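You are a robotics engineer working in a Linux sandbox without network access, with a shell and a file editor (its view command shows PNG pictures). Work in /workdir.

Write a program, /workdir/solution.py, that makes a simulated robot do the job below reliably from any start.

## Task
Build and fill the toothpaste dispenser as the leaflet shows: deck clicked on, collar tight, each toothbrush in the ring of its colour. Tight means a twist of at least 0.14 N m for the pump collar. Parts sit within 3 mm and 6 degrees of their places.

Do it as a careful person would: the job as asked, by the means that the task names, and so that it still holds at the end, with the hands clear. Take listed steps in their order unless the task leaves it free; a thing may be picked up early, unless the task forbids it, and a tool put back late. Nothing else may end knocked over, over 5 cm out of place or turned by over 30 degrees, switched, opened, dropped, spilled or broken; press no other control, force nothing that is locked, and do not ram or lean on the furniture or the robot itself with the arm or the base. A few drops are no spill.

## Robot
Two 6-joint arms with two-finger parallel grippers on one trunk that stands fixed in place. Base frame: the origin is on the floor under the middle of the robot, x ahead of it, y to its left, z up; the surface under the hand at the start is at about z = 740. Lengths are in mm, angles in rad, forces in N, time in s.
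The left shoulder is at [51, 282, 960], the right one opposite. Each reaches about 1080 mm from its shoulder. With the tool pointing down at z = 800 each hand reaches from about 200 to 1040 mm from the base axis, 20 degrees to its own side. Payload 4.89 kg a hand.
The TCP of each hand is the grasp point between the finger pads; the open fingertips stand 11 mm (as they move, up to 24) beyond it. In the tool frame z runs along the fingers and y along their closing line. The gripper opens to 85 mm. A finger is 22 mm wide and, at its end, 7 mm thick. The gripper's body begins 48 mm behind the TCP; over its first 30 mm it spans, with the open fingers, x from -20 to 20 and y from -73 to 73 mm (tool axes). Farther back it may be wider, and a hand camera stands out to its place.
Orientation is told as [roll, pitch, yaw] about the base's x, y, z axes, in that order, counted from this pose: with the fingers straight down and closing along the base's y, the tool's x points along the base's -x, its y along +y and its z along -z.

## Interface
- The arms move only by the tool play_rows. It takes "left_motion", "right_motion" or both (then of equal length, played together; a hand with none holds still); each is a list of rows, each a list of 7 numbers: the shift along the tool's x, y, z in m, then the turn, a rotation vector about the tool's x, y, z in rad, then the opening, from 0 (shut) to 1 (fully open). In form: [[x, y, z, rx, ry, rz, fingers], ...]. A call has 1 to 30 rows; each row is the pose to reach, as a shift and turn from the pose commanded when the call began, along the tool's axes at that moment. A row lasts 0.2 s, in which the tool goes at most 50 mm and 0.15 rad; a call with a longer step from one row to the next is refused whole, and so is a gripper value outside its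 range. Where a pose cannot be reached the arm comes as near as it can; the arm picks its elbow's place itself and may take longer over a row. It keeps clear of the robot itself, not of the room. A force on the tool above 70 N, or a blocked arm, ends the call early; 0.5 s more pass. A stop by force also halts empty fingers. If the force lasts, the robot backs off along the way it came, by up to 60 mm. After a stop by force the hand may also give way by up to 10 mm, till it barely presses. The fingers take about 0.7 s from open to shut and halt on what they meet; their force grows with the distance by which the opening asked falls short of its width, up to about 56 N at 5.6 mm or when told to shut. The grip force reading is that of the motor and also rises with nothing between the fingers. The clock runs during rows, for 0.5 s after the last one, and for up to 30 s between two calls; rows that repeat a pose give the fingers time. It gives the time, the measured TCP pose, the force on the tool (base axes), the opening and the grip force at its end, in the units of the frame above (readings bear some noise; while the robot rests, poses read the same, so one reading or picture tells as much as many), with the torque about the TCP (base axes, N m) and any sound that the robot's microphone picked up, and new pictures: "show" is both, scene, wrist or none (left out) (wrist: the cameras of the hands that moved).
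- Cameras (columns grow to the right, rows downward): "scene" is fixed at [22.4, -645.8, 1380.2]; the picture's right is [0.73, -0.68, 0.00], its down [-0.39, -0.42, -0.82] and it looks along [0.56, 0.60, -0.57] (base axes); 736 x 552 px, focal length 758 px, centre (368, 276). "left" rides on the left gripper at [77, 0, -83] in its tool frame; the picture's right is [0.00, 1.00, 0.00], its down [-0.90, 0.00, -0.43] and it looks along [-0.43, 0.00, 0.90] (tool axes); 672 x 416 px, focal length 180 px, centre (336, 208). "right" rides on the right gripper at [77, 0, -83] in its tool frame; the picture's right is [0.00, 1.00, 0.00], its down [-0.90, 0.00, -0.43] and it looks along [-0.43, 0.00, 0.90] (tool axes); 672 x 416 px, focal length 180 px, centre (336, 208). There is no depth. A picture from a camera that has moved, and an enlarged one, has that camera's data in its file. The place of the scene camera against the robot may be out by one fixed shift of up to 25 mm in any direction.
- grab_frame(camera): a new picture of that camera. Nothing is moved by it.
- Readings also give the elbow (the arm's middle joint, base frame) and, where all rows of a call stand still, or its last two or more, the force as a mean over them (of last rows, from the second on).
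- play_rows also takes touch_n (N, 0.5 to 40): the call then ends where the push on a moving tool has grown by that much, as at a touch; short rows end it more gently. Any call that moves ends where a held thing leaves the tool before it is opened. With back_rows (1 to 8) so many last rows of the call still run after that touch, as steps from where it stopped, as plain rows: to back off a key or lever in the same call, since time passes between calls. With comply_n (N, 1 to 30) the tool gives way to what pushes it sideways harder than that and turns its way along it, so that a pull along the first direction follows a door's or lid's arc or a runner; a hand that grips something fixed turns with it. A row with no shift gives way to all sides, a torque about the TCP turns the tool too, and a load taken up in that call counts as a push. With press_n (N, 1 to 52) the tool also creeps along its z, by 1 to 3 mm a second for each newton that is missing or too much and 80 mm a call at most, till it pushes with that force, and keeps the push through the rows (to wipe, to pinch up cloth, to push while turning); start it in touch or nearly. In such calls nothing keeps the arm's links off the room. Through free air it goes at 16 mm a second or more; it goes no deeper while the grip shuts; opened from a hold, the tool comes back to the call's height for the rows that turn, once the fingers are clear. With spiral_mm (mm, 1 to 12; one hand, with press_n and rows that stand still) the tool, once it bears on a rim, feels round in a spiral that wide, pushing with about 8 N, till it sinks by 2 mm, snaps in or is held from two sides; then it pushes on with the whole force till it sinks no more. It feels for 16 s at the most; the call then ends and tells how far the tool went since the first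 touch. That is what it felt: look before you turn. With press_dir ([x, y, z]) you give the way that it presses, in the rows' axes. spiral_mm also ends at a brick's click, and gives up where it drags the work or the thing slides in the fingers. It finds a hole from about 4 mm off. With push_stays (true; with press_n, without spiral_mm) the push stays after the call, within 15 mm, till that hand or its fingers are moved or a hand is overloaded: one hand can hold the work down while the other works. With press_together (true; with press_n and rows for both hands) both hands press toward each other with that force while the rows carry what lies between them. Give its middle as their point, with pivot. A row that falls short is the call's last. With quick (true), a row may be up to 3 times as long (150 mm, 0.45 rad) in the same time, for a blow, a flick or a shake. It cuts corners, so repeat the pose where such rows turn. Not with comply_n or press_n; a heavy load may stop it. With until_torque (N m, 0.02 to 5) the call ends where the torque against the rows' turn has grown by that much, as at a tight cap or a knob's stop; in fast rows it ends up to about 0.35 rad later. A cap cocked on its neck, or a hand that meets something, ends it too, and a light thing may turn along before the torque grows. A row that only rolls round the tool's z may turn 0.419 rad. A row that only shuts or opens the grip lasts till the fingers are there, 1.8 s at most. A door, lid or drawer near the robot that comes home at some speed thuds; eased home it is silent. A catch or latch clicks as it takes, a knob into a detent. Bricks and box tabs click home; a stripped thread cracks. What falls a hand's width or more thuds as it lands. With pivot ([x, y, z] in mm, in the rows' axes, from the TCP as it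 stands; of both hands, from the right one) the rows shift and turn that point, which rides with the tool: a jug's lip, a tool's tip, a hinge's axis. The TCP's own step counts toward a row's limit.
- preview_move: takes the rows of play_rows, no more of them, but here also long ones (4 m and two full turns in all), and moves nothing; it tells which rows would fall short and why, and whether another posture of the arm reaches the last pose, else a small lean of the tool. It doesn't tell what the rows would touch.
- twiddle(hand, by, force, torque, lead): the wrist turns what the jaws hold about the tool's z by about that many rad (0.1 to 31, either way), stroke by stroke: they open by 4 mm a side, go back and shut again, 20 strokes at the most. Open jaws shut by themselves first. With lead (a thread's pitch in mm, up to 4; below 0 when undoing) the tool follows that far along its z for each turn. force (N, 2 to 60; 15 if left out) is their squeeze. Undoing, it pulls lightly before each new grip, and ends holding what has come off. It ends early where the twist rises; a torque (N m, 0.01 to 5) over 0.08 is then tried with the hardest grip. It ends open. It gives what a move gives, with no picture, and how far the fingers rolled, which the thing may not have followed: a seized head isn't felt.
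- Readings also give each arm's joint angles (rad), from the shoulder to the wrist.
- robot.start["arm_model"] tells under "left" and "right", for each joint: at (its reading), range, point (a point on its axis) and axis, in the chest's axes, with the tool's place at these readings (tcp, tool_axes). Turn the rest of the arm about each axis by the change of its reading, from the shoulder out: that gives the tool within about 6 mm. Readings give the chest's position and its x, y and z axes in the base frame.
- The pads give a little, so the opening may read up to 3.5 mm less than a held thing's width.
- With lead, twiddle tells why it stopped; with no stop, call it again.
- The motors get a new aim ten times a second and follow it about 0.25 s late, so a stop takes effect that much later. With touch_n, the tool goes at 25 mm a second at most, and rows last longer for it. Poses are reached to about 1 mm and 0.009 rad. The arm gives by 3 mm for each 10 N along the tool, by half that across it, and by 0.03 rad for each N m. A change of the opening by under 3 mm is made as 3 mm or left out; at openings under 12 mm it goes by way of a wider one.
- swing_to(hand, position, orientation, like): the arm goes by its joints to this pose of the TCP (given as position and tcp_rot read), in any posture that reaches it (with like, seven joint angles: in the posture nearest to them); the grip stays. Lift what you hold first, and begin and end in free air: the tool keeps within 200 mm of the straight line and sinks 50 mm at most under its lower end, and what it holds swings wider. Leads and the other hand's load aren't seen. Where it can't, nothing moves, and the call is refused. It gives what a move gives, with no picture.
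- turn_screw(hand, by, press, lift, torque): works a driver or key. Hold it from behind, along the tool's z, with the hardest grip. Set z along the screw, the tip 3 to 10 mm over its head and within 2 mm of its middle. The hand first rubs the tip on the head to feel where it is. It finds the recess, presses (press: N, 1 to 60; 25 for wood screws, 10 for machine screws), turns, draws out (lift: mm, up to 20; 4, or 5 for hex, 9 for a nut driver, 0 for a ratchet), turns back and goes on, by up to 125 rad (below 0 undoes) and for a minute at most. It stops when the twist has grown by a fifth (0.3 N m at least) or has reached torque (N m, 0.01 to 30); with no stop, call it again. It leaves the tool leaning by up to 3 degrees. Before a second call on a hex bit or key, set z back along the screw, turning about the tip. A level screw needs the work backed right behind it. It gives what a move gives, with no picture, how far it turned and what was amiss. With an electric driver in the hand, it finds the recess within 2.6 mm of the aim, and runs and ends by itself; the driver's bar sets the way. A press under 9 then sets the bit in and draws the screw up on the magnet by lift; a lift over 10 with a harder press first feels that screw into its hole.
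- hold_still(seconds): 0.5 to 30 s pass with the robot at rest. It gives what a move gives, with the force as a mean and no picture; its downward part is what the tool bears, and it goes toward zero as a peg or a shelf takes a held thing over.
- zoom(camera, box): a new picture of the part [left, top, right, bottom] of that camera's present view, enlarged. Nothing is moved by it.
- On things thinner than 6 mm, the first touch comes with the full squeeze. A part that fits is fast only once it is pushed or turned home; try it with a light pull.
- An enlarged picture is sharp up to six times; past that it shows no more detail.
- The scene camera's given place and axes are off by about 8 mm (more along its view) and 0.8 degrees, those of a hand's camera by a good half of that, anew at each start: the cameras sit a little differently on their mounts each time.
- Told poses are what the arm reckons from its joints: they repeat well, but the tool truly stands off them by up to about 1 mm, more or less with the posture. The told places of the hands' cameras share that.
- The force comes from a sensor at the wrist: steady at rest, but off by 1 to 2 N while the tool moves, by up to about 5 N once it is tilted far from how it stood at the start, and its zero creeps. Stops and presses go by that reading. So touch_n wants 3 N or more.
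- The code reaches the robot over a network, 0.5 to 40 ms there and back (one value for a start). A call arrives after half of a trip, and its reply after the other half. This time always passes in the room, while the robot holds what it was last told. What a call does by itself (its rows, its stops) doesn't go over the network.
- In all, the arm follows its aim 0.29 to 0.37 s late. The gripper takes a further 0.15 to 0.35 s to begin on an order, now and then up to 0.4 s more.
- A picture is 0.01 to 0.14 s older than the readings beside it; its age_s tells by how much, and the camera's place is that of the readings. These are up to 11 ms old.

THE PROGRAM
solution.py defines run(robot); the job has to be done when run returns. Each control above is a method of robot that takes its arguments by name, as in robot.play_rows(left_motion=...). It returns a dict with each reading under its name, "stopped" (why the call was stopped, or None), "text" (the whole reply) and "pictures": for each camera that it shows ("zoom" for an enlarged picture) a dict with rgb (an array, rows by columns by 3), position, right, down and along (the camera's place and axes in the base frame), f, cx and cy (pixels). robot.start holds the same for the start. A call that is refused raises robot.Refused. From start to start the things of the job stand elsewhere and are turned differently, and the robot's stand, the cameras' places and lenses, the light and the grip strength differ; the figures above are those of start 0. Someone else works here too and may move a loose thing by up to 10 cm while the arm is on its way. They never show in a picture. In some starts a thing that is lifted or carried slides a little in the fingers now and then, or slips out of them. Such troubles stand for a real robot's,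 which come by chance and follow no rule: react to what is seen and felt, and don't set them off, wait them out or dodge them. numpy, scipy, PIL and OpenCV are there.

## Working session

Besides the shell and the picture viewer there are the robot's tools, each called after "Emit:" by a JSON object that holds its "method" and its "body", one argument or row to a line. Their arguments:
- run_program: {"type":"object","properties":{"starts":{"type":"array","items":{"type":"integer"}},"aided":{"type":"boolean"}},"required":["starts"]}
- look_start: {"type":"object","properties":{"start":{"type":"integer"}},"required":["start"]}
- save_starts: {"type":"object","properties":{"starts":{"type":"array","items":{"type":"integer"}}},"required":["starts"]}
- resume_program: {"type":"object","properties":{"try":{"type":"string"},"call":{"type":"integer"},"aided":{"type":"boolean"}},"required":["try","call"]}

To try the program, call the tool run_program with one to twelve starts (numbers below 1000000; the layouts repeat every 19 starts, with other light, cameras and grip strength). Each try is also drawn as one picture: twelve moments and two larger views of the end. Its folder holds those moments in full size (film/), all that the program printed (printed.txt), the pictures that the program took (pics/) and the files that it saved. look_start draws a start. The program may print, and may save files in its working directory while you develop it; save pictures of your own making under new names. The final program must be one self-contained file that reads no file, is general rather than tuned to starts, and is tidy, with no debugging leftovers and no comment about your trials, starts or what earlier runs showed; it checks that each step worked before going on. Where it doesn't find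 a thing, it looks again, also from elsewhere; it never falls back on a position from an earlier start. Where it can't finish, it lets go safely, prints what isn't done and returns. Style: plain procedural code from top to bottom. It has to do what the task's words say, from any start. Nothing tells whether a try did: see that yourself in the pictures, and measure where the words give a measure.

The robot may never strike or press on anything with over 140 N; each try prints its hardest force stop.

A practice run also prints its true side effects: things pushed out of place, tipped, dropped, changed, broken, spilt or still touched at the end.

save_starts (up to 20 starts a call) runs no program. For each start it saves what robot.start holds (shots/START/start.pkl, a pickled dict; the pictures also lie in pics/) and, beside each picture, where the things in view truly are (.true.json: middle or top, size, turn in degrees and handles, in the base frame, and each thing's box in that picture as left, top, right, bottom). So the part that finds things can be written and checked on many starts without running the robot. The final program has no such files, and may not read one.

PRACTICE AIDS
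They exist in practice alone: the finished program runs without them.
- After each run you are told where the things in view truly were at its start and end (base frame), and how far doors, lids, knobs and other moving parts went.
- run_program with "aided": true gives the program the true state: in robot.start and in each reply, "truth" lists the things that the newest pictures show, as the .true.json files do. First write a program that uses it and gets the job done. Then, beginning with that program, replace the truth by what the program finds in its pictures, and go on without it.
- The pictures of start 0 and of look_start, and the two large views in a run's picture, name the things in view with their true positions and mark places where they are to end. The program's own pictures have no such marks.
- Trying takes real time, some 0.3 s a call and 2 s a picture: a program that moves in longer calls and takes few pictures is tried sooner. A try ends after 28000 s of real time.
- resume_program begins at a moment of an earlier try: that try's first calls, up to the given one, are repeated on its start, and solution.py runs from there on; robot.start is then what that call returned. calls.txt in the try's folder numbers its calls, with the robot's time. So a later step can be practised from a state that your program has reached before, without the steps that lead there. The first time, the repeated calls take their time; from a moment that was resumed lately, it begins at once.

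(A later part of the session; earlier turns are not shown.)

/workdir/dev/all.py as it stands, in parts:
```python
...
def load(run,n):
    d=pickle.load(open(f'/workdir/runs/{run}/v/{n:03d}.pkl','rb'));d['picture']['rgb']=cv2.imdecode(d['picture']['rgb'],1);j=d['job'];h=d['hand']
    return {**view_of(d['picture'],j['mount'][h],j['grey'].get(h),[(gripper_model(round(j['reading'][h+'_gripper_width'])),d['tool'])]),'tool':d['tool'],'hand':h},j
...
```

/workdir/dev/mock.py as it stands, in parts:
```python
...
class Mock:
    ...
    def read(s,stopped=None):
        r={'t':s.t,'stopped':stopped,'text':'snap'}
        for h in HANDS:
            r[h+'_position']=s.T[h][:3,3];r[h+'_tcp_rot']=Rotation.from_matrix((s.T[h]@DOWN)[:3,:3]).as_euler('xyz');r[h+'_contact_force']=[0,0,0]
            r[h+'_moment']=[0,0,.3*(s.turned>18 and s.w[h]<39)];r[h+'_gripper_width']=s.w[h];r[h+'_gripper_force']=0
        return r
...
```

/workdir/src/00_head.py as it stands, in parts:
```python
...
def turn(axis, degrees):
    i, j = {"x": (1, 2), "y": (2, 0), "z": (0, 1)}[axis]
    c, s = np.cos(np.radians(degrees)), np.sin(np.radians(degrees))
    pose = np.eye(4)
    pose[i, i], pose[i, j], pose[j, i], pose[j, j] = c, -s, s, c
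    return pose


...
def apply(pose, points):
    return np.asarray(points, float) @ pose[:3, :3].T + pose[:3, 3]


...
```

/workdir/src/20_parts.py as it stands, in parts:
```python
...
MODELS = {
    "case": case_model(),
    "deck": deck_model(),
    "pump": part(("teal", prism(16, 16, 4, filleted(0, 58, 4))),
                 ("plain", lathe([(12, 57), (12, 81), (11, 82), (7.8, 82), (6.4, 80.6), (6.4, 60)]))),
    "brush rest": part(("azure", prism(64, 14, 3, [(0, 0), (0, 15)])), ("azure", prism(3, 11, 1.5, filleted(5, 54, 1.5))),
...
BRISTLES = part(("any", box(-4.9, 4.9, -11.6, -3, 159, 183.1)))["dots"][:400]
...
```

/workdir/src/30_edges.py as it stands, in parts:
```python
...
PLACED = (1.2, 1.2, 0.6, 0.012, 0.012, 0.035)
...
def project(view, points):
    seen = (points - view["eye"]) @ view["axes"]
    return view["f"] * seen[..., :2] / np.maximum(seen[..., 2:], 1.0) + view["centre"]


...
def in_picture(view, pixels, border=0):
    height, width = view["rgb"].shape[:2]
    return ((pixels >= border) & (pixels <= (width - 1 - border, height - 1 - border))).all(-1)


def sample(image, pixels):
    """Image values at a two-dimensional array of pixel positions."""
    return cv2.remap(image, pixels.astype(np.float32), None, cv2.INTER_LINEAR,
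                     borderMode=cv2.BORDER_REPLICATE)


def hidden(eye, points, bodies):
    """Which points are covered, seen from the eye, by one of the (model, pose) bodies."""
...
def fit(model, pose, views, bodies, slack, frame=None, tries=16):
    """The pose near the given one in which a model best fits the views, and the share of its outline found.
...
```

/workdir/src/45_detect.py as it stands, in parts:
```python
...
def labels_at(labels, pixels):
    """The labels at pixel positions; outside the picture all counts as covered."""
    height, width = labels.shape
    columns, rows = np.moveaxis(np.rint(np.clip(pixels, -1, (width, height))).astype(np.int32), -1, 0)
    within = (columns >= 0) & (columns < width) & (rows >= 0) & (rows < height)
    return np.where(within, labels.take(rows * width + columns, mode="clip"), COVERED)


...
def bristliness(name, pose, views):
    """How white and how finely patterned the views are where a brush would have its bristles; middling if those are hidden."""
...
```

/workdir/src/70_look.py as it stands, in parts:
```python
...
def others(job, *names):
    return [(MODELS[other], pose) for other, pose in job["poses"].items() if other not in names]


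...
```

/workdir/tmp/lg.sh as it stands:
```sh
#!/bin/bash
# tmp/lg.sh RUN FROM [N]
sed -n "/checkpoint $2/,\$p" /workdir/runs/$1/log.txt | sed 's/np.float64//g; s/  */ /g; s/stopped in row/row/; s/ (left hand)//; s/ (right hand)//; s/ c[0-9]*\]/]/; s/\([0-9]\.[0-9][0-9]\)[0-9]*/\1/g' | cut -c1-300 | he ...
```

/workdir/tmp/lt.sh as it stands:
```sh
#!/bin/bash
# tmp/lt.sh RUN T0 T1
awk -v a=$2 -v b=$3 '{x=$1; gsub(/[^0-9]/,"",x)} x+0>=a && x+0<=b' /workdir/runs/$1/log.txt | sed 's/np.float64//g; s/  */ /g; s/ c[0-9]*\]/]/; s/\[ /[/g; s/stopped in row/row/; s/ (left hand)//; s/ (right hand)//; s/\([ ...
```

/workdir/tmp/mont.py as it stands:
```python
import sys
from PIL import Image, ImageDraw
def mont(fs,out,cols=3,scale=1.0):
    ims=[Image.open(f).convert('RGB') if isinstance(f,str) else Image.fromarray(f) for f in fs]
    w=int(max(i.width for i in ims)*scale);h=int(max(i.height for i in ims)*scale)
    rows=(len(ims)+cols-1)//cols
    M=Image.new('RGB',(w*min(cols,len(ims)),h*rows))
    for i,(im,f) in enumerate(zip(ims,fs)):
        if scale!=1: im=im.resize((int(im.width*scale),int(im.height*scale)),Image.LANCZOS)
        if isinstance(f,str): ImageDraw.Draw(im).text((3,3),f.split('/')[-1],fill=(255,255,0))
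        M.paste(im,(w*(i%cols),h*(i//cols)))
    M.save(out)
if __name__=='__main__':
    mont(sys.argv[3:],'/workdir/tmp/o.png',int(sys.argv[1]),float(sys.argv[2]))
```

```bash
cd /workdir && for p in 030 031 035; do grep -h "placed soap [0-9]" runs/${p}_*/log.txt 2>/dev/null| awk '{printf "%.1f ", $(NF-1)}'; echo; done; tmp/lt.sh 035_start204 1375 1460 | cut -c1-160; tmp/lt.sh 035_start205 940 1030 | cut -c1-160;  grep -n -A14 '"soap holder"\|"soap":' src/20_parts.py | head -70
```

```text
1.5 1.4 0.5 0.9 0.7 0.8 0.8 1.0 1.3 1.1 0.6 1.8 1.1 1.2 0.3 2.3 0.6 0.7 1.3 1.3 1.1 0.9 
0.7 1.7 0.8 0.9 0.8 1.7 1.0 0.6 1.2 1.3 1.9 1.7 1.0 1.0 1.1 1.2 1.5 1.8 1.3 2.2 0.4 2.0 1.6 1.5 
[1378s] fit#177 blue brush [0.35 0.37] d [-0.04 -0. 0. ] [0. 0. -1.57]
[1386s] fit#178 blue brush [0.31 0.3 ] d [0.06 -0.25 0. ] [0. 0. -0.48]
[1388s] gripped blue brush 12.0 50.6 [0.4 0. 0.3]
[1392s] fit#179 blue brush [0.32 0.34] d [-0.39 0.6 0.01] [0.02 0.1 -0.05]
[1403s] fit#180 deck [0.44] d [-0.01 0. 0. ] [0. 0. 0.03]
[1403s] fit#181 blue brush [0.3 0.47] d [-1.63 1.35 -0.21] [0.03 -0.09 -0.04]
[1403s] insert blue brush [-0. 0.] left 77.6 off [-1.93 1.5 77.6 ]
[1414s] lag right [0.63 0.57 2.2 ]
[1414s] fit#182 deck [0.4] d [-0.03 -0.01 0. ] [0. 0. -0.]
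[1414s] fit#183 blue brush [0.29 0.37] d [-0.29 -0.15 -1.53] [-0.1 0.67 -0.14]
[1414s] insert blue brush [0. -0.] left -0.78 off [-1.35 -0.77 -0.78]
[1422s] lag right [0. -0.1 -2.3]
[1424s] fit#184 deck [0.42] d [0.23 -0.23 0. ] [0. 0. -0.02]
[1424s] fit#185 blue brush [0.45 0.46] d [-0.65 -0.63 -0.02] [0.13 -0.23 -0.13]
[1424s] placed blue brush 0.90 0.29
[1424s] ## checkpoint inspection t 1424.2
[1424s] fit#186 deck [0.44] d [-0.07 -0.04 0. ] [0. 0. -0.]
[1424s] fit#187 soap holder [0.66] d [-0.15 -0.1 -0.01] [-0.01 0.1 0.11]
[1424s] fit#188 soap [0.44 0.55] d [-1.36 0.05 -0.39] [0.01 0.04 -0.14]
[1424s] placed soap 1.29 0.25
[1424s] fit#189 deck [0.44] d [-0.01 0.01 0. ] [0. 0. -0.]
[1424s] fit#190 first beaker [0.63 0.65] d [0.23 0.05 0.61] [-0.11 0.12 0.04]
[1424s] placed first beaker 0.65 0.16
[1424s] fit#191 deck [0.43] d [0.01 -0. 0. ] [0. 0. -0.]
[1424s] fit#192 second beaker [0.64 0.66] d [-0.23 -0.29 0.23] [0.02 -0.2 0.09]
[1424s] placed second beaker 0.43 0.20
[1424s] fit#193 deck [0.44] d [-0.01 0.01 0. ] [0. 0. 0.]
[1424s] fit#194 pump [0.] d [0. 0. 0.] [0. -0. 0.]
[1424s] fit#195 tube [0.41 0.42] d [0.13 -0.51 0.13] [0.18 0.34 -0.65]
[1424s] placed tube 0.54 0.75
[1424s] fit#196 deck [0.43] d [-0. -0. 0.] [0. 0. -0.]
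[1424s] fit#197 red brush [0.34 0.35] d [-0.82 -0.82 0.02] [0.2 -0.01 -0.38]
[1424s] placed red brush 1.16 0.43
[1424s] fit#198 deck [0.43] d [0. -0.02 0. ] [0. 0. 0.]
[1424s] fit#199 yellow brush [0.36 0.37] d [-0.59 -0.07 0.03] [0.21 0.1 -0.62]
[1424s] placed yellow brush 0.59 0.66
[1424s] fit#200 deck [0.44] d [-0. 0.02 0. ] [0. 0. 0.]
[1424s] fit#201 green brush [0.32 0.34] d [0.19 -0.51 0.04] [0.16 -0.06 -0.1 ]
[1424s] placed green brush 0.54 0.19
[1424s] fit#202 deck [0.44] d [0. -0. 0.] [0. 0. 0.01]
[1424s] fit#203 blue brush [0.45 0.46] d [-0.65 -0.62 -0.01] [0.12 -0.17 -0.01]
[1424s] placed blue brush 5.72 179.98
[1453s] fit#204 deck [0.41] d [0.19 0.02 0. ] [0. 0. 0.05]
[1453s] fit#205 blue brush [0.4 0.4] d [-0.36 -0.73 -0.02] [-0.01 -0.14 0.52]
[1453s] placed blue brush 0.80 0.54
[940s] fit#107 deck [0.46] d [-0.01 -0.14 0. ] [0. 0. 0.]
[940s] fit#108 soap holder [0.51 0.51] d [-0.02 0.31 -0.01] [0.1 0.02 0.02]
[940s] insert soap holder [0. -0.] left 1.68 off [-0.31 0.2 1.68]
[948s] fit#109 deck [0.51] d [0.21 0.18 0. ] [0. 0. 0.]
[948s] fit#110 soap holder [0.68 0.68] d [-0.38 0.08 0.11] [0.01 0.04 0.02]
[948s] placed soap holder 0.40 0.04
[948s] ## checkpoint soap t 948.2
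[948s] === transfer soap right 0.2 74 [-0. -0. 30.85 180. 0. 90. ] soap holder
[958s] fit#111 soap [0.66 0.66] d [0.45 0.14 0. ] [0. 0. -0.13]
[964s] fit#112 soap [0.58 0.59] d [-0.11 -0.27 0. ] [0. 0. -0.01]
[967s] gripped soap 52.1 47.8 [-0.3 -0.2 0.4]
[970s] fit#113 soap [0.42 0.4 ] d [1.15 -0.1 -0.16] [0.16 -0.07 -0. ]
[978s] fit#114 deck [0.46] d [0.02 -0.06 0. ] [0. 0. 0.01]
[978s] fit#115 soap holder [0.55] d [-0.35 0.19 0.03] [-0.01 -0.03 0.02]
[978s] fit#116 soap [0.37 0.45] d [2.05 -0.09 0.04] [0.35 0.07 0.24]
[978s] insert soap [-0. 0.] left 30.05 off [2.62 -0.6 30.05]
[987s] fit#117 deck [0.47] d [-0.07 0.09 0. ] [0. 0. 0.05]
[987s] fit#118 soap holder [0.48] d [-0.06 0.06 -0.04] [0.01 -0.02 0.06]
[987s] fit#119 soap [0.49 0.58] d [-0.75 0.21 0.22] [-0.32 -1.12 -0.04]
[987s] insert soap [0. -0.] left 4.19 off [-0.48 -0.24 4.19]
[1007s] pinch 52.4 0.0 [-0.3 -0.3 0.6]
[1024s] pinch 38.4 0.0 [-0.6 -0.2 0.4]
[1030s] fit#120 deck [0.58] d [-0.19 -0.06 0. ] [0. 0. -0.07]
[1030s] fit#121 soap holder [0.7] d [0.03 -0.23 0.03] [0.09 -0.02 -0.08]
[1030s] fit#122 soap [0.67 0.71] d [1.04 1.25 0.71] [0.08 -0.01 0.09]
[1030s] placed soap 1.92 0.17
[1030s] ## checkpoint first beaker t 1029.7
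[1030s] === transfer first beaker right 0.0 76 [-0. -0. 82.45 180. 0. 90. ] deck
63:    "soap holder": part(("plain", prism(31, 25, 5.5, [(0, 0), (0, 16), (2.9, 16), (2.9, 4)]))),
64:    "soap": part(("yellow", prism(26, 19, 8, filleted(0, 24, 8)))),
65-    "tube": tube_model(),
66-    "paddle block": part(("wood", prism(40, 70, 4, [(0, 0), (0, 30)]))),
67-    "brush block": part(("wood", prism(90, 25, 4, [(0, 0), (0, 40)]))),
68-    "leaflet": part(("paper", capped([box(-210, 210, 0.546 * z - 95, 0.546 * z - 93, z, z)[1] for z in range(0, 261, 10)])),
69-                    ("any", box(-210, 210, -92, 95, 0, 2))),
70-    **{name: part(("pale", lathe([(21.7, 0), (27, 78), (25, 78), (19.8, 3)]))) for name in BEAKERS},
71-    **{name: brush_model(name.split()[0]) for name in BRUSHES},
72-}
73-DENTED_TUBES = [tube_model(squash) for squash in (1, 0.96, 0.92)]
74-BRISTLES = part(("any", box(-4.9, 4.9, -11.6, -3, 159, 183.1)))["dots"][:400]
75-
76-# turns after which a part looks all but the same
77-LOOKALIKES = {"paddle": turn("z", 180), "collar": shift(z=17) @ DOWN}
78-
--
96:             **dict.fromkeys(("collar", "soap holder"), [turn("x", 90), DOWN]),
97-             **dict.fromkeys(BEAKERS, [turn("x", 86.1), DOWN]),
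98-             **dict.fromkeys(BRUSHES, [turn("x", 87.9), *[turn("x", 89.5) @ turn("z", roll) for roll in (-76, 76, 180)]])}
99-FALLEN = {name: [lying(name, rotation) for rotation in TOPPLINGS.get(name, [])] for name in MODELS}
100-SEARCH_ORDER = ("case", "leaflet", "paddle block", "brush block", "paddle", *BRUSHES, *BEAKERS,
101:                "tube", "pump", "brush rest", "soap", "drawer", "soap holder", "collar")
102-
```

```bash
cd /workdir && cat src/70_look.py; grep -n -A22 "^def bristliness" src/*.py; grep -n -A14 "^def facing" src/*.py; cat dev/all.py tmp/v.sh
```

```text
# ---------------------------------------------------------------- looking at things

def zoom(job, hand, box):
    picture = job["robot"].zoom(camera=hand, box=[int(value) for value in box])["pictures"]["zoom"]
    tool = camera_pose(picture) @ inverse(job["lens"][hand]["place"])
    gripper = gripper_model(round(job["reading"][hand + "_gripper_width"]))
    for holder in HANDS:
        if job["held"][holder]:
            name, grip = job["held"][holder]
            job["poses"][name] = tool_pose(job, holder) @ grip
    keep_picture(job, hand, picture, tool)  # DEBUG
    return view_of(picture, job["mount"][hand], job["grey"].get(hand), [(gripper, tool)])


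def view_from(job, hand, tool):
    lens = job["lens"][hand]
    return mounted({**lens, "told": tool @ lens["place"]}, job["mount"][hand])


def look(job, hand, points):
    """An enlarged view of the points from where the hand stands."""
    lens = job["lens"][hand]
    pixels = project(view_from(job, hand, tool_pose(job, hand)), points)
    low, high = np.clip([pixels.min(0) - 10, pixels.max(0) + 10], 0, lens["size"])
    half = np.maximum(high - low, lens["size"] / 6) / 2
    middle = np.clip((low + high) / 2, half, lens["size"] - half)
    return zoom(job, hand, [*(middle - half), *(middle + half)])


def look_at(job, hand, name):
    """An enlarged view of as much of a thing as the gripper does not hide."""
    tool, dots = tool_pose(job, hand), apply(job["poses"][name], MODELS[name]["dots"])
    gripper = gripper_model(round(job["reading"][hand + "_gripper_width"]))
    shown = ~hidden(view_from(job, hand, tool)["eye"], dots, [(gripper, tool)])
    return look(job, hand, dots[shown] if shown.sum() > 30 else dots)


def others(job, *names):
    return [(MODELS[other], pose) for other, pose in job["poses"].items() if other not in names]


def middle_of(job, name):
    return apply(job["poses"][name], MODELS[name]["middle"])


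def set_pose(job, name, pose):
    """Notes where a thing is. What is built into the dispenser moves with the case and the deck."""
    if name in ("case", "deck") and name in job["built"]:
        motion = ground_plan(pose) @ inverse(ground_plan(job["poses"][name]))
        job["poses"].update({other: motion @ job["poses"][other] for other in job["built"]})
    job["poses"][name] = shift(z=max(TABLE - apply(pose, MODELS[name]["extremes"])[:, 2].min(), 0)) @ pose
    job["lost"].discard(name)


def measure(job, hand, name, *slacks, tries=16):
    """Corrects the pose of a thing from a new picture, within the least slack that will do. Tells how well it was seen, if at all."""
    view, models = look_at(job, hand, name), DENTED_TUBES if name == "tube" else [MODELS[name]]
    fits = [best_fit(fit(model, job["poses"][name], [view], others(job, name), slack, tries=tries) for model in models)
            for slack in slacks]
    pose, found = fits[-1] if fits[-1][1] > (1.4 if slacks[0] is PLACED else 1.15) * fits[0][1] else fits[0]
    show_fit(job, name, view, pose, [f[1] for f in fits])  # DEBUG
    if found < SEEN:
        job["lost"].add(name)
        return 0.0
    set_pose(job, name, facing(name, pose, [view]))
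    return found


def measure_grip(job, hand):
    """Corrects how the held part sits in the fingers. Tells whether it is still there."""
    name, grip = job["held"][hand]
    tool = tool_pose(job, hand)
    job["poses"][name] = tool @ grip
    view = look_at(job, hand, name)
    model = tube_model(job["reading"][hand + "_gripper_width"] / 35.5) if name == "tube" else MODELS[name]

    def fitted(pose, slack, tries):
        return fit(model, pose, [view], others(job, name), slack, tool @ shift(z=15), tries)

    steady = fitted(tool @ grip, GRIPPED, 4)
    slides = [fitted(shift(z=-slide) @ tool @ grip, SLID, 4) for slide in range(0, 12, 2)]
    slid = fitted(best_fit(slides)[0], SLID, 10)
    pose, found = slid if slid[1] > 1.15 * steady[1] else steady
    show_fit(job, name, view, pose, (steady[1], slid[1]))  # DEBUG
    if found > SEEN:
        job["poses"][name], job["held"][hand] = pose, (name, inverse(tool) @ pose)
    return found > SEEN


def calibrate(job, hand):
    """Finds how a hand's camera sits on its mount by looking at the deck from several sides."""
    middle, views = apply(job["poses"]["deck"], (-15, 10, DECK_TOP)), []
    for yaw, lean, distance, aside in ((-90, 0, 240, 0), (-45, 0, 330, 0), (0, 0, 290, -160), (0, -25, 230, 0), (0, 10, 260, 0),
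                                       (0, 0, 290, 160), (45, 0, 330, 0), (90, 0, 230, 0), (135, 0, 250, 0)):
        tool = shift(*middle) @ turn("z", SIDE[hand] * yaw) @ turn("y", lean) @ DOWN @ shift(-55, aside, 84 - distance)
        if joints(hand, tool) is not None and travel(job, hand, tool):
            views.append(look(job, hand, apply(job["poses"]["deck"], MODELS["deck"]["corners"] * 1.1)))
    solved = solve_mount(views)
    note(job, "calibrated", hand, len(views), solved and (six(solved[0]), six(solved[1])))  # DEBUG
    if solved:
        job["mount"][hand], job["poses"]["deck"] = solved
        plate = apply(solved[1], MODELS["deck"]["dots"])
        greys = np.concatenate([sample(view["rgb"], project(mounted(view, solved[0]), plate)[None])[0] for view in views])
        job["grey"][hand] = np.median(greys / (greys[:, 1:2] + 1e-6), axis=0)
    return solved is not None


def overview(job, hand, x, y):
    """A wide view from high above a place, or from as near to it as the hand gets. Gives a list of one or none."""
    tool = raised(hand, shift(x, y, LOOKOUT) @ DOWN, LOOKOUT)
    return [zoom(job, hand, job["lens"][hand]["size"][[0, 1, 0, 1]] * (1 / 6, 0, 5 / 6, 2 / 3))] if travel(job, hand, tool) else []


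def find_deck(job):
    """Looks over the table until the coloured rings of the deck are seen."""
    for (x, y), hand in itertools.product(((520, 40), (680, 100), (520, 300), (720, 350)), HANDS):
        for view in overview(job, hand, x, SIDE[hand] * y):
            if (rings := ring_centres(view)) is not None:
                job["poses"]["deck"] = deck_pose(rings)
                return True
    return False


def survey(job, spots):
    """Wide views from above each of the (hand, x, y) spots."""
    return [view for hand, x, y in spots if not job["held"][hand] for view in overview(job, hand, x, y)]


def all_over(job, aside=0.0):
    x, y = job["hub"] + aside
    return [(hand, x + ahead, y + SIDE[hand] * out) for hand in HANDS[::-1]
            for ahead, out in ((60, 110), (290, 110), (290, 370), (60, 370))]


def home_poses(job, name):
    block, homes = HOMES.get(name, (None, []))
    return [job["poses"][block] @ pose for pose in homes if block in job["poses"]]


def best_match(job, name, views, attitudes):
    """Where wide views best show a thing, in its block or in one of the attitudes, and how well (0 to 1)."""
    if not views:
        return None, 0.0
    moving = [name]
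    if name in ("case", "deck") and name in job["built"]:
        attitudes, moving = [shift(z=job["poses"][name][2, 3])], job["built"]
    pose, support = detect(MODELS[name], home_poses(job, name), attitudes, views, others(job, *moving), job["table"])
    note(job, "identify", name, round(support, 2), pose is not None and six(pose))  # DEBUG
    return facing(name, pose, views) if support else pose, support


def take_stock(job, *asides):
    """Finds the table and all that is loose on it, and looks from further aside while anything is in doubt."""
    supports, views = {name: 0.1 for name in SEARCH_ORDER if name not in job["built"]}, []
    for aside in asides:
        if doubtful := [name for name in supports if supports[name] < 0.22]:
            views += survey(job, all_over(job, aside))
            job["table"] = table_limits(views)
            for name in doubtful:
                pose, support = best_match(job, name, views, ATTITUDES[name])
                support *= 2 if name in HOMES else 1
                if support > supports[name]:
                    supports[name] = support
                    set_pose(job, name, pose)


def viewpoints(job, spot, lean):
    """Hands and tool poses for a look at a spot from all round."""
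    maps, found = height_maps(job, *job["lost"]), []
    for yaw in range(0, 360, 45):
        tool = shift(*spot) @ turn("z", yaw) @ turn("y", -lean) @ DOWN @ shift(-20, 0, -170)
        cost, hand = min((stance_cost(maps, hand, tool, (OPEN,)) + 2 * parked(job, hand), hand) for hand in HANDS if not job["held"][hand])
        if cost < np.inf:
            found.append((hand, tool))
    return found


def set_found(job, name, pose):
    """Notes where a lost thing is. Of two poses that look alike, the one nearer to its last is taken."""
    set_pose(job, name, nearest([pose, pose @ LOOKALIKES.get(name, np.eye(4))], job["poses"][name]))


def search_near(job, name, spot):
    """Looks closely from several sides for a part that may lie in any way near a spot, or in its seat. Tells whether it was found."""
    maps, spot = height_maps(job, *job["lost"]), np.r_[spot[:2], TABLE + 70]
    region = lathe([(130, TABLE), (100, TABLE + 100)], *spot[:2]).reshape(-1, 3)
    stands = max((viewpoints(job, spot, lean) for lean in (8, 25)), key=lambda found: min(len(found), 3))
    stands = sorted(stands[::1 + (len(stands) > 5)], key=lambda stand: parked(job, stand[0]))
    views = [look(job, hand, region) for hand, tool in stands if travel(job, hand, tool)]
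    if len(views) < 2:
        return False
    known = others(job, *job["lost"])
    pose, found = locate(name, spot, views, known, maps)
    seated = fit(MODELS[name], own_seat(job, name)[0], views, known, PLACED, tries=4)
    if seated[1] > max(found, 0.33):
        pose, found = seated
    show_search(job, name, views, spot, pose, found)  # DEBUG
    if found > 0.22:
        set_found(job, name, pose)
    return found > 0.22


def find_again(job, name):
    """Looks for a thing around where it was, then all over the table. Tells whether it was found."""
    x, y, _ = spot = middle_of(job, name)
    hand = min(HANDS, key=lambda hand: (job["held"][hand] is not None, -SIDE[hand] * y))
    around = [(hand, x + ahead, y + aside) for ahead, aside in ((40, -90), (220, 0), (40, 90))]
    whole = name in ("case", "deck") and name in job["built"]
    for spots in (around, all_over(job), all_over(job, 90)):
        pose, support = best_match(job, name, survey(job, spots), ATTITUDES[name] + FALLEN[name])
        if support > (0.1 if whole else 0.3) and tilted_like(pose, ATTITUDES[name]):
            set_found(job, name, pose)
            return True
        places = [apply(pose, MODELS[name]["middle"])] if support > 0.05 else []
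        if spots is around:
            places.insert(int(support > 0.2), spot)
        if not whole and any(search_near(job, name, place) for place in places):
            return True
    return False


def find_lost(job):
    return all(find_again(job, name) for name in sorted(job["lost"]))
src/45_detect.py:162:def bristliness(name, pose, views):
src/45_detect.py-163-    """How white and how finely patterned the views are where a brush would have its bristles; middling if those are hidden."""
src/45_detect.py-164-    dots, values = apply(pose, BRISTLES), [7.0] * 10
src/45_detect.py-165-    for view in views:
src/45_detect.py-166-        pixels = project(view, dots)
src/45_detect.py-167-        shown = in_picture(view, pixels) & ~hidden(view["eye"], dots, [(MODELS[name], pose), *view["bodies"]])
src/45_detect.py-168-        contrast = sample(cv2.morphologyEx(view["rgb"][..., 1], cv2.MORPH_GRADIENT, None), pixels[None])[0]
src/45_detect.py-169-        values.extend((contrast * likeness("plain")[labels_at(view["labels"], pixels)])[shown])
src/45_detect.py-170-    return np.median(values)
src/45_detect.py-171-
src/45_detect.py-172-
src/45_detect.py-173-def facing(name, pose, views):
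src/45_detect.py-174-    """The pose of a thing, turned round if it is a brush whose bristles the views show on the other side."""
src/45_detect.py-175-    twin = pose @ turn("z", 180)
src/45_detect.py-176-    return twin if name in BRUSHES and bristliness(name, twin, views) > 1.5 * bristliness(name, pose, views) + 1 else pose
src/45_detect.py-177-
src/45_detect.py:173:def facing(name, pose, views):
src/45_detect.py-174-    """The pose of a thing, turned round if it is a brush whose bristles the views show on the other side."""
src/45_detect.py-175-    twin = pose @ turn("z", 180)
src/45_detect.py-176-    return twin if name in BRUSHES and bristliness(name, twin, views) > 1.5 * bristliness(name, pose, views) + 1 else pose
src/45_detect.py-177-
import glob,sys,pickle,time
for f in sorted(glob.glob('/workdir/src/*.py'))+['/workdir/dev/dbg.py']: exec(compile(open(f).read(),f,'exec'))
sys.path.insert(0,'/workdir/tmp')
from mont import mont
def load(run,n):
    d=pickle.load(open(f'/workdir/runs/{run}/v/{n:03d}.pkl','rb'));d['picture']['rgb']=cv2.imdecode(d['picture']['rgb'],1);j=d['job'];h=d['hand']
    return {**view_of(d['picture'],j['mount'][h],j['grey'].get(h),[(gripper_model(round(j['reading'][h+'_gripper_width'])),d['tool'])]),'tool':d['tool'],'hand':h},j
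PAL=np.array([(220,220,220),(150,220,220),(120,130,90),(110,70,50),(220,160,80),(255,255,0),(255,0,0),(0,255,0),(0,0,255),(0,140,120),(60,160,255),(0,0,0)],np.uint8)
#!/bin/bash
# tmp/v.sh RUN COLS SCALE n...
d=$1;c=$2;s=$3;shift 3;python3 /workdir/tmp/mont.py $c $s $(for n in "$@"; do printf "/workdir/runs/$d/v/%03d.jpg " $n; done)
```

```bash
cd /workdir && export OMP_NUM_THREADS=1 && cat > tmp/f4.py <<'E'
exec(open('/workdir/dev/all.py').read())
import re
for run in sorted(glob.glob('/workdir/runs/035_*')):
    r=run.split('/')[-1]; out=[]
    for l in open(run+'/log.txt'):
        m=re.search(r'fit#(\d+) (\w+ brush) ',l)
        if m:
            n=int(m.group(1)); name=m.group(2)
            try: v,j=load(r,n)
            except Exception as e: continue
            if any(j['held'].values()): continue
            p=j['poses'][name]
            p=fit(MODELS[name],p,[v],others(j,name),PLACED,tries=2)[0]
            a,b=bristliness(name,p,[v]),bristliness(name,p@turn('z',180),[v])
            if b>0.8*a and not (a==b==7): out.append((n,name[:3],round(float(a),1),round(float(b),1)))
    print(r,out,flush=True)
E
timeout 560 python3 tmp/f4.py; tmp/v.sh 035_start204 3 0.7 185 203 205
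```

```text
035_start200 []
035_start201 []
035_start202 []
035_start203 []
035_start204 [(185, 'blu', 0.0, 7.0), (201, 'gre', 7.6, 6.4), (203, 'blu', 0.0, 7.0)]
035_start205 []
035_start206 []
035_start207 []
035_start208 []
035_start209 []
035_start210 []
035_start211 []
```

View /workdir/tmp/o.png

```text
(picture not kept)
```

```bash
cd /workdir && export OMP_NUM_THREADS=1 && sed -n 1,62p src/45_detect.py && cat > tmp/f5.py <<'E'
exec(open('/workdir/dev/all.py').read())
for n in (185,203,201):
    v,j=load('035_start204',n); name='blue brush' if n!=201 else 'green brush'
    p=fit(MODELS[name],j['poses'][name],[v],others(j,name),PLACED,tries=2)[0]
    for q in (p,p@turn('z',180)):
        dots=apply(q,BRISTLES); px=project(v,dots)
        shown=in_picture(v,px)&~hidden(v['eye'],dots,[(MODELS[name],q),*v['bodies']])
        c=sample(cv2.morphologyEx(v["rgb"][..., 1], cv2.MORPH_GRADIENT, None), px[None])[0]
        print(n,shown.sum(),np.bincount(labels_at(v['labels'],px)[shown]),np.percentile(c[shown],[25,50,75]))
E
python3 tmp/f5.py; ls tmp/f*.py; cat tmp/f3.py | head -40
```

```text
# ---------------------------------------------------------------- finding things by colour and shape

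# log(red / green) and log(blue / green), with the deck's grey as neutral
TINTS = {"plain": [(0, 0), (0.06, -0.07)], "pale": [(-0.14, -0.01), (-0.06, -0.06)],
         "room": [(0.09, -0.19), (0.14, -0.3)],
         "table": [(0.15, -0.13), (0.21, -0.23)], "wood": [(0.26, -0.36), (0.3, -0.44)],
         "yellow": [(0.27, -0.62), (0.3, -1.2)], "red": [(0.5, -0.22), (1, -0.1)],
         "green": [(-0.03, -0.5), (-0.5, -0.7)], "blue": [(0.06, 0.24), (-0.25, 0.55)],
         "teal": [(-0.28, -0.14), (-0.7, -0.15)], "azure": [(-0.28, 0.17), (-0.55, 0.29)]}
COLOURS = [*TINTS, "covered"]
COVERED = len(TINTS)
MIXTURES = {"any": dict.fromkeys(TINTS, 1), "plain": {"plain": 1, "room": 0.6, "pale": 0.4},
            "pale": {"pale": 1, "plain": 0.4, "teal": 0.4}, "label": {"teal": 1, "pale": 0.7, "plain": 0.4},
            "paper": {**dict.fromkeys(TINTS, 0.5), "plain": 1, "table": 0.1}}
COMPASS = lathe([(1, 0)], corners=12)[1, :, :2].astype(np.float32)


@functools.cache
def likeness(colour):
    return np.array([MIXTURES.get(colour, {colour: 1}).get(seen, 0) for seen in COLOURS], np.float32)


def colour_labels(view, grey):
    """The colour of each pixel, given the camera's picture of grey. Until that is known, all counts as plain."""
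    if grey is None:
        return np.zeros(view["rgb"].shape[:2], np.uint8)
    levels = np.log(view["rgb"] / grey.astype(np.float32) + 6)
    red, blue = levels[..., 0] - levels[..., 1], levels[..., 2] - levels[..., 1]
    distances = [np.minimum(*[(red - u) ** 2 + (blue - v) ** 2 for u, v in pair]) for pair in TINTS.values()]
    labels = np.argmin(distances, axis=0).astype(np.uint8)
    for model, pose in view["bodies"]:
        labels[silhouette(view, model, pose)] = COVERED
    return labels


def silhouette(view, model, pose):
    mask = np.zeros(view["rgb"].shape[:2], np.uint8)
    for face in np.clip(project(view, apply(pose, model["faces"])), -9999, 9999).round().astype(np.int32):
        cv2.fillConvexPoly(mask, face, 1)
    return cv2.dilate(mask, np.ones((5, 5))) > 0


def labels_at(labels, pixels):
    """The labels at pixel positions; outside the picture all counts as covered."""
    height, width = labels.shape
    columns, rows = np.moveaxis(np.rint(np.clip(pixels, -1, (width, height))).astype(np.int32), -1, 0)
    within = (columns >= 0) & (columns < width) & (rows >= 0) & (rows < height)
    return np.where(within, labels.take(rows * width + columns, mode="clip"), COVERED)


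def table_limits(views):
    """The nearest and the farthest corner of the table top, as far as the views show it."""
    xs, ys = np.arange(150, 1400, 5.0), np.arange(-1100, 1100, 5.0)
    grid = np.stack(np.meshgrid(xs, ys, [TABLE]), axis=-1)[:, :, 0]
    labels = np.array([labels_at(view["labels"], project(view, grid)) for view in views])
    bare = (labels == COLOURS.index("table")).sum(0) > 0.4 * (labels != COVERED).sum(0)
    return np.transpose([values[bare.sum(k) > 0.3 * bare.sum(k).max()][[0, -1]] for k, values in enumerate((xs, ys))])


def inside(limits, points):
    """How far points lie within the edges of the table."""
185 63 [23  0  3 12 19  6] [15.35 24.11 38.87]
185 175 [171   2   0   0   0   0   0   0   2] [ 4.49  7.05 12.85]
203 63 [24  0  1  5 26  7] [16.54 25.59 41.04]
203 175 [171   1   0   0   0   0   0   0   3] [ 4.69  7.03 12.67]
201 125 [94 31] [ 6.19 10.15 23.39]
201 206 [198   7   0   0   0   0   0   1] [ 3.87  6.24 10.44]
tmp/f1.py
tmp/f2.py
tmp/f3.py
tmp/f4.py
tmp/f5.py
tmp/final_v1.py
tmp/final_v2.py
exec(open('/workdir/dev/pm.py').read())
sys.path.insert(0,'dev')
from rect import rect,frame
def item(n,tag,T,h=None,dof=PL): return dict(n=n,T=T,pics=[p for p in D if p['tag'] in tag and h in (None,p['hand'])],dof=dof)
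D=pickle.load(open('runs/007_start7/data.pkl','rb'));C=pickle.load(open('dev/cal007b.pkl','rb'))
B['block'][0].update(b=65,h=30,hy=35,hr=6.5);B['paddle'][0].update(t=2.2,r=.5)
its=[item('block',['block'],at(650.5,426,-90)),item('paddle',['block'],at(611,426,-90,4),dof=np.array([1,1,0,1,1,1]))]
solve(its,C,['block'],0,[6,6,6,4,3,2,2])
O,X,Y,Z=frame(773.5,-219.2,-80.7)
ims=[rect(D[40],C['right'],O+Z*188,X,Y,(-20,20),(-20,15),12,5),rect(D[34],C['right'],O,X,Z,(-20,20),(155,195),12,5)]
O,X,Y,Z=frame(766.2,-174.7,-80.7)
ims.append(rect(D[43],C['right'],O,Y,Z,(-20,20),(155,195),12,5))
D=pickle.load(open('runs/006_start1/data.pkl','rb'));C=pickle.load(open('dev/cal006b.pkl','rb'))
O,X,Y,Z=frame(495.317,371.697,128.35)
ims.append(rect(D[13],C['left'],O+Z*82,X,Y,(-20,20),(-20,20),12,5))
mont(ims,'tmp/o.png',4)
```

```bash
cd /workdir && for s in 200 211; do echo == $s; tmp/lg.sh 035_start$s drawer 75 | sed '/checkpoint deck/,$d' | cut -c1-150; done
```

```text
== 200
[322s] ## checkpoint drawer t 322.0
[322s] === transfer deck right 0.2 28 [ -3. 13. 44.1 180. 0. 180. ] None
[341s] fit#57 deck [0.66 0.66] d [-0.06 0.16 0. ] [ 0. -0. -0.]
[349s] fit#58 deck [0.65 0.65] d [-0.01 0.01 0. ] [0. 0. 0.02]
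[353s] gripped deck 6.0 42.5 [-0.3 -0.7 1.5]
[356s] fit#59 deck [0.62 0.63] d [-0.28 -0.35 -0.27] [-0.06 -0.03 0.04]
[365s] fit#60 deck [0.26 0.64] d [-1.41 -1.07 -4.12] [-0.68 1. -0.14]
[365s] insert deck [-0. 0.] left 17.67 off [-0.74 -2.11 17.67]
[377s] > row 8: touch
[377s] fit#61 deck [0.66 0.66] d [ 0.05 -0.16 0.05] [-0.06 0.07 0.04]
[377s] insert deck [ 0. -0.] left -0.34 off [ 0.3 0.88 -0.34]
[384s] === transfer drawer left 1.1 36 [ -0. -48. 31.63 180. 0. 90. ] case
[396s] lag right [-0.1 2.1 3.6]
[403s] fit#62 drawer [0.55 0.55] d [ 0.08 -0.06 0. ] [ 0. 0. -0.11]
[412s] fit#63 drawer [0.46 0.45] d [-0.01 0.1 0. ] [ 0. 0. -0.06]
[415s] gripped drawer 14.0 43.8 [-0.7 0.4 0.7]
[418s] fit#64 drawer [0.39 0.43] d [ 0.07 0.13 -0.28] [ 0.1 -0.05 -0.03]
[432s] fit#65 case [0.5] d [-0.25 0.51 0. ] [0. 0. 0.11]
[432s] fit#66 drawer [0.3 0.32] d [ 0.29 0.07 -0.09] [-0.06 0.19 -0.07]
[432s] insert drawer [-0. 0.] left 15.99 off [ 0.43 0.06 15.99]
[443s] fit#67 drawer [0.32 0.33] d [ 0.09 -0.35 0.13] [-0.03 -0.04 0.08]
[443s] insert drawer [ 0. -0.] left -0.14 off [ 0.15 0.15 -0.14]
[447s] fit#68 drawer [0.33] d [0.06 0.43 0. ] [0. 0. 0.03]
[450s] fit#69 case [0.41] d [-0. -0.14 0. ] [0. 0. 0.01]
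[456s] thread [ 0.03 -0.78 0.09 0.13 0.1 -0.16] [-4. 0. 0.1]
[458s] thread [-0.03 -0.29 0.77 -0.02 -0.23 -0.1 ] [-4.4 0. 1.9]
[459s] thread [ 0.16 -0.8 1.06 0.11 0. 0.13] [-4.1 -0.1 0.2]
[462s] thread [ 0.13 -1.29 0.86 0.11 -0.11 0.13] [-3.8 -0.2 -0.1]
[462s] fit#70 case [0.45] d [6.31 0.01 0. ] [0. 0. 1.99]
[462s] insert drawer [0 0] left 64.61 off [-64.19 7.75 0.6 ]
[464s] fit#71 drawer [0.32 0.32] d [-0.35 0.35 -0.16] [0.05 0.18 0.2 ]
[468s] fit#72 case [0.44] d [0.08 0.04 0. ] [ 0. 0. -0.02]
[468s] fit#73 drawer [0.29 0.3 ] d [ 0.46 -0.13 -0.18] [ 0.09 0.12 -0.12]
[468s] insert drawer [-0. 0.] left 15.82 off [-0.2 -0.38 15.82]
[479s] fit#74 drawer [0.36 0.35] d [-0.47 0.23 -0.14] [ 0. 0.13 -0.05]
[479s] insert drawer [ 0. -0.] left -0.35 off [-0.78 -0.12 -0.35]
[488s] fit#75 drawer [0.33] d [-0.59 -0.01 0. ] [ 0. 0. -0.29]
[491s] fit#76 case [0.44] d [-0.1 0.08 0. ] [ 0. 0. -0.01]
[500s] thread [-1.05 -0.85 -0.94 -0.22 0.04 0.52] [-3.6 0. 1.2]
[501s] thread [-0.5 -0.42 0.31 0.09 0.3 0.46] [-3.4 0.1 1.5]
[503s] thread [-0.5 -1.04 0.24 0.17 0.11 0.35] [-4.8 0.3 1.8]
[504s] thread [-0.5 -1.04 -0. -0. 0.11 0.23] [-4.1 -0.5 1.2]
[504s] fit#77 case [0.42] d [6.49 0.5 0. ] [0. 0. 2.12]
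[504s] insert drawer [0 0] left 64.64 off [-64.43 5.9 -0.2 ]
[506s] fit#78 drawer [0.32 0.32] d [-0.12 0.35 -0.4 ] [ 0.01 0.41 -0.01]
[520s] fit#79 drawer [0.48 0.48] d [-0.25 0.16 -0.26] [ 0.13 -0.02 -0.03]
[520s] insert drawer [-0. 0.] left 21.2 off [-1.57 -0.09 21.2 ]
[527s] > row 8: touch
[527s] fit#80 drawer [0.5 0.5] d [ 0.2 0.18 -0.02] [-0.04 -0.04 -0.02]
[527s] insert drawer [ 0. -0.] left -0.01 off [ 0.14 0.38 -0.01]
[534s] === transfer drawer right 2.7 36 [ -0. -48. 31.63 180. 0. 90. ] case
[550s] lag right [ 1.89 -1.7 -1.7 ]
[552s] fit#81 drawer [0.5 0.5] d [-0.47 -0.87 0. ] [-0. -0. 0.04]
[559s] fit#82 drawer [0.46 0.48] d [-0.13 -0.23 0. ] [ 0. -0. -0.03]
[562s] gripped drawer 14.0 44.1 [-0.5 -1.1 1.2]
[565s] fit#83 drawer [0.37 0.37] d [-0.4 -0.35 -0.25] [0.22 0.06 0.06]
[571s] fit#84 case [0.44] d [-0.05 -0.42 0. ] [ 0. 0. -0.01]
[571s] fit#85 drawer [0.35 0.38] d [-0.44 -0.05 -0.1 ] [-0.07 0.16 0.16]
[571s] insert drawer [-0. 0.] left 16.01 off [-0.76 -0.18 16.01]
[578s] fit#86 drawer [0.35 0.39] d [-0.16 0.22 0.09] [-0.08 0. -0.09]
[578s] insert drawer [ 0. -0.] left 0.14 off [0.07 0.62 0.14]
[583s] fit#87 drawer [0.34] d [-0.25 0.48 0. ] [ 0. 0. -0.27]
[586s] fit#88 case [0.43] d [0.02 0.33 0. ] [ 0. 0. -0.02]
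[594s] thread [-0.45 -0.52 -0.48 -0.05 0.02 0.26] [-3.9 -1.4 0.6]
[595s] thread [-0.07 0.53 0.76 0.21 -0.1 0.26] [-0.8 -0.3 1.4]
[597s] thread [-0.19 0.27 0.52 0.23 0. 0.26] [-1.8 -1.5 1.3]
[599s] thread [-0.33 0.66 0.12 0.23 -0.11 0.15] [-1. -1.2 0.7]
[599s] fit#89 case [0.45] d [ 1.66 -0.35 0. ] [0. 0. 0.51]
[599s] insert drawer [0 0] left 56.54 off [-56.44 3.51 -0.21]
[602s] fit#90 case [0.42] d [-0.19 -0.13 0. ] [ 0. 0. -0.08]
[602s] insert drawer [0 0] left 30.64 off [-30.57 2.39 -0.11]
[606s] fit#91 case [0.38] d [-0.11 0.58 0. ] [ 0. 0. -0.02]
[606s] insert drawer [0 0] left 8.53 off [-8.5 0.9 -0.11]
[613s] fit#92 case [0.44] d [ 0.03 -0.42 0. ] [0. 0. 0.03]
[628s] > row 12: touch
== 211
[336s] ## checkpoint drawer t 335.9
[336s] === transfer deck right 0.1 28 [ -3. 13. 44.1 180. 0. 0. ] None
[349s] lag left [3.5 2.3 0.5]
[357s] fit#58 deck [0.61 0.61] d [0.13 0.09 0. ] [0. 0. 0.02]
[365s] lag right [-0.33 1.57 1.46]
[367s] fit#59 deck [0.52 0.53] d [0.27 0.09 0. ] [-0. 0. -0.02]
[371s] gripped deck 6.0 45.5 [0.7 0.6 0.1]
[374s] fit#60 deck [0.51 0.51] d [ 0.42 0.16 -0.63] [0.27 0.33 0.06]
[387s] lag right [ 1.84 0.33 -2.04]
[388s] fit#61 deck [0.51 0.51] d [ 0.01 1.22 -0.17] [-0.05 0.24 -0.03]
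[388s] insert deck [-0. 0.] left 22.02 off [-0.37 1.06 22.02]
[400s] > row 8: touch
[400s] fit#62 deck [0.52 0.52] d [0.09 0.05 0.25] [0.12 0.04 0.06]
[400s] insert deck [ 0. -0.] left -0.23 off [ 0.36 -0.42 -0.23]
[407s] === transfer drawer right 2.2 36 [ -0. -48. 31.63 180. 0. 90. ] case
[421s] lag right [-3.01 0.29 1.47]
[422s] fit#63 drawer [0.5 0.5] d [-0.07 1.06 0. ] [ 0. 0. -0.18]
[429s] fit#64 drawer [0.32 0.36] d [ 0.01 -0.01 0. ] [ 0. 0. -0.03]
[431s] gripped drawer 14.0 47.0 [0.8 0.3 0.2]
[435s] fit#65 drawer [0.29 0.36] d [ 0.18 0.61 -0.65] [ 0.07 0.45 -0.36]
[441s] fit#66 case [0.38] d [-0.06 1.43 0. ] [ 0. 0. -0.]
[441s] fit#67 drawer [0.34 0.38] d [-0.37 0.08 0.19] [-0.1 -0.15 0.08]
[441s] insert drawer [-0. 0.] left 15.89 off [-0.83 -0.78 15.89]
[449s] fit#68 drawer [0.34 0.38] d [ 0.21 -0.11 -0.06] [-0.09 0.16 0.07]
[449s] insert drawer [ 0. -0.] left -0.3 off [ 0.21 -0.09 -0.3 ]
[453s] fit#69 drawer [0.31] d [0.43 0.03 0. ] [0. 0. 0.23]
[457s] fit#70 case [0.4] d [0.19 0.06 0. ] [0. 0. 0.01]
[462s] thread [ 0.23 -1.07 -0.4 -0.33 0. 0.05] [-3.2 1.1 -0.8]
[463s] thread [ 0.04 -0.59 0.53 -0.08 -0.28 0.05] [-3.5 -0.3 0.7]
[464s] thread [-0.33 -1.16 0.04 -0.11 0.11 0.16] [-2.6 0.2 -0.7]
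[466s] thread [-0.21 -0.97 -0.12 -0.23 0.11 0.22] [-2.8 1.2 -1.2]
[466s] fit#71 case [0.42] d [ 7.01 -0.31 0. ] [0. 0. 2.09]
[466s] insert drawer [0 0] left 65.11 off [-64.59 8.7 -0.2 ]
[468s] fit#72 drawer [0.34 0.35] d [ 0.15 0.95 -0.72] [ 0.03 0.57 -0.01]
[472s] fit#73 case [0.45] d [0.14 0.04 0. ] [0. 0. 0.]
[472s] fit#74 drawer [0.32 0.33] d [0.01 0.11 0.29] [-0.05 -0.22 -0.11]
[472s] insert drawer [-0. 0.] left 16.35 off [-0.27 -0. 16.35]
[484s] > row 10: touch
[484s] fit#75 drawer [0.36 0.36] d [ 0.08 -0.31 -0.39] [0.01 0.3 0.02]
[484s] insert drawer [ 0. -0.] left -0.73 off [ 0.09 0.39 -0.73]
[487s] fit#76 drawer [0.35] d [-0.11 0.39 0. ] [0. 0. 0.28]
[491s] fit#77 case [0.36] d [-0.26 -0.06 0. ] [0. 0. 0.05]
[497s] thread [-0.1 -0.36 -0.09 -0.1 -0.17 -0.03] [-2.8 0.9 -0.8]
[498s] thread [-0.31 -0.21 0.42 0.09 -0.4 0.09] [-0.4 0.5 -0.8]
[500s] thread [-0.4 -0.63 0.2 0. -0.4 0.09] [-2.5 0.1 -0.9]
[501s] thread [ 0.07 -0.46 0.3 0. -0.4 0.2 ] [-2.8 0.5 -1. ]
[501s] fit#78 case [0.43] d [ 7.51 -0.07 0. ] [0. 0. 2.25]
[501s] insert drawer [0 0] left 65.26 off [-65.04 6.08 0.1 ]
[503s] fit#79 drawer [0.32 0.36] d [ 0.06 0.84 -0.34] [0.15 0.12 0.26]
[509s] fit#80 drawer [0.37 0.37] d [ 0.14 0.04 -0.15] [-0.02 0.22 -0.13]
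[509s] insert drawer [-0. 0.] left 21.81 off [ 0.61 -0.43 21.81]
[519s] fit#81 drawer [0.38 0.38] d [ 0.32 0.07 -0.08] [-0.03 0.05 -0. ]
[519s] insert drawer [ 0. -0.] left -0.25 off [ 0.12 0.33 -0.25]
[526s] === transfer drawer left 2.2 36 [ -0. -48. 31.63 180. 0. 90. ] case
[543s] fit#82 drawer [0.45 0.5 ] d [-0.42 -1.56 0. ] [0. 0. 0.09]
[551s] fit#83 drawer [0.37 0.33] d [-0.36 0.42 0. ] [-0. 0. -0.02]
[554s] gripped drawer 14.0 45.7 [-0.3 0.3 0.5]
[557s] fit#84 drawer [0.37 0.38] d [-0.29 0.04 -0.71] [0.13 0.52 0.36]
[563s] fit#85 case [0.49] d [-0.52 -0.93 0. ] [0. 0. 0.15]
[563s] fit#86 drawer [0.33 0.33] d [ 0.14 -0.3 -0.1 ] [ 0.15 -0.04 -0.09]
[563s] insert drawer [-0. 0.] left 17.12 off [ 1.57 1.01 17.12]
[567s] lag left [ 1.28 -0.1 1.65]
[572s] fit#87 drawer [0.35 0.34] d [-0.11 -0.06 -0.03] [ 0.11 -0.08 -0.02]
[572s] insert drawer [ 0. -0.] left -0.3 off [ 0.35 -0.2 -0.3 ]
[579s] fit#88 drawer [0.38] d [ 0.26 -0.27 0. ] [ 0. 0. -0.13]
[582s] fit#89 case [0.45] d [-0.14 0.03 0. ] [ 0. 0. -0.02]
[591s] thread [ 0.4 -0.66 -0.12 0.18 0.1 -0.17] [-3.8 0.6 0. ]
[592s] thread [-0.12 0.25 0.97 0.26 -0.18 -0.17] [0. 0.4 1.3]
[594s] thread [ 0.26 -0.32 0.76 0.4 -0.11 -0. ] [-2.6 0. 3.4]
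[595s] thread [ 0.28 0.09 0.08 0.06 -0.29 -0.06] [-0.5 0.3 -0.3]
[595s] fit#90 case [0.43] d [1.24 0.02 0. ] [0. 0. 0.17]
[595s] insert drawer [0 0] left 56.33 off [-56.28 2.34 -0.15]
[599s] fit#91 case [0.45] d [-0.13 -0.25 0. ] [ 0. 0. -0.03]
[599s] insert drawer [0 0] left 30.57 off [-30.52 1.78 -0.15]
[602s] > row 8: touch
```

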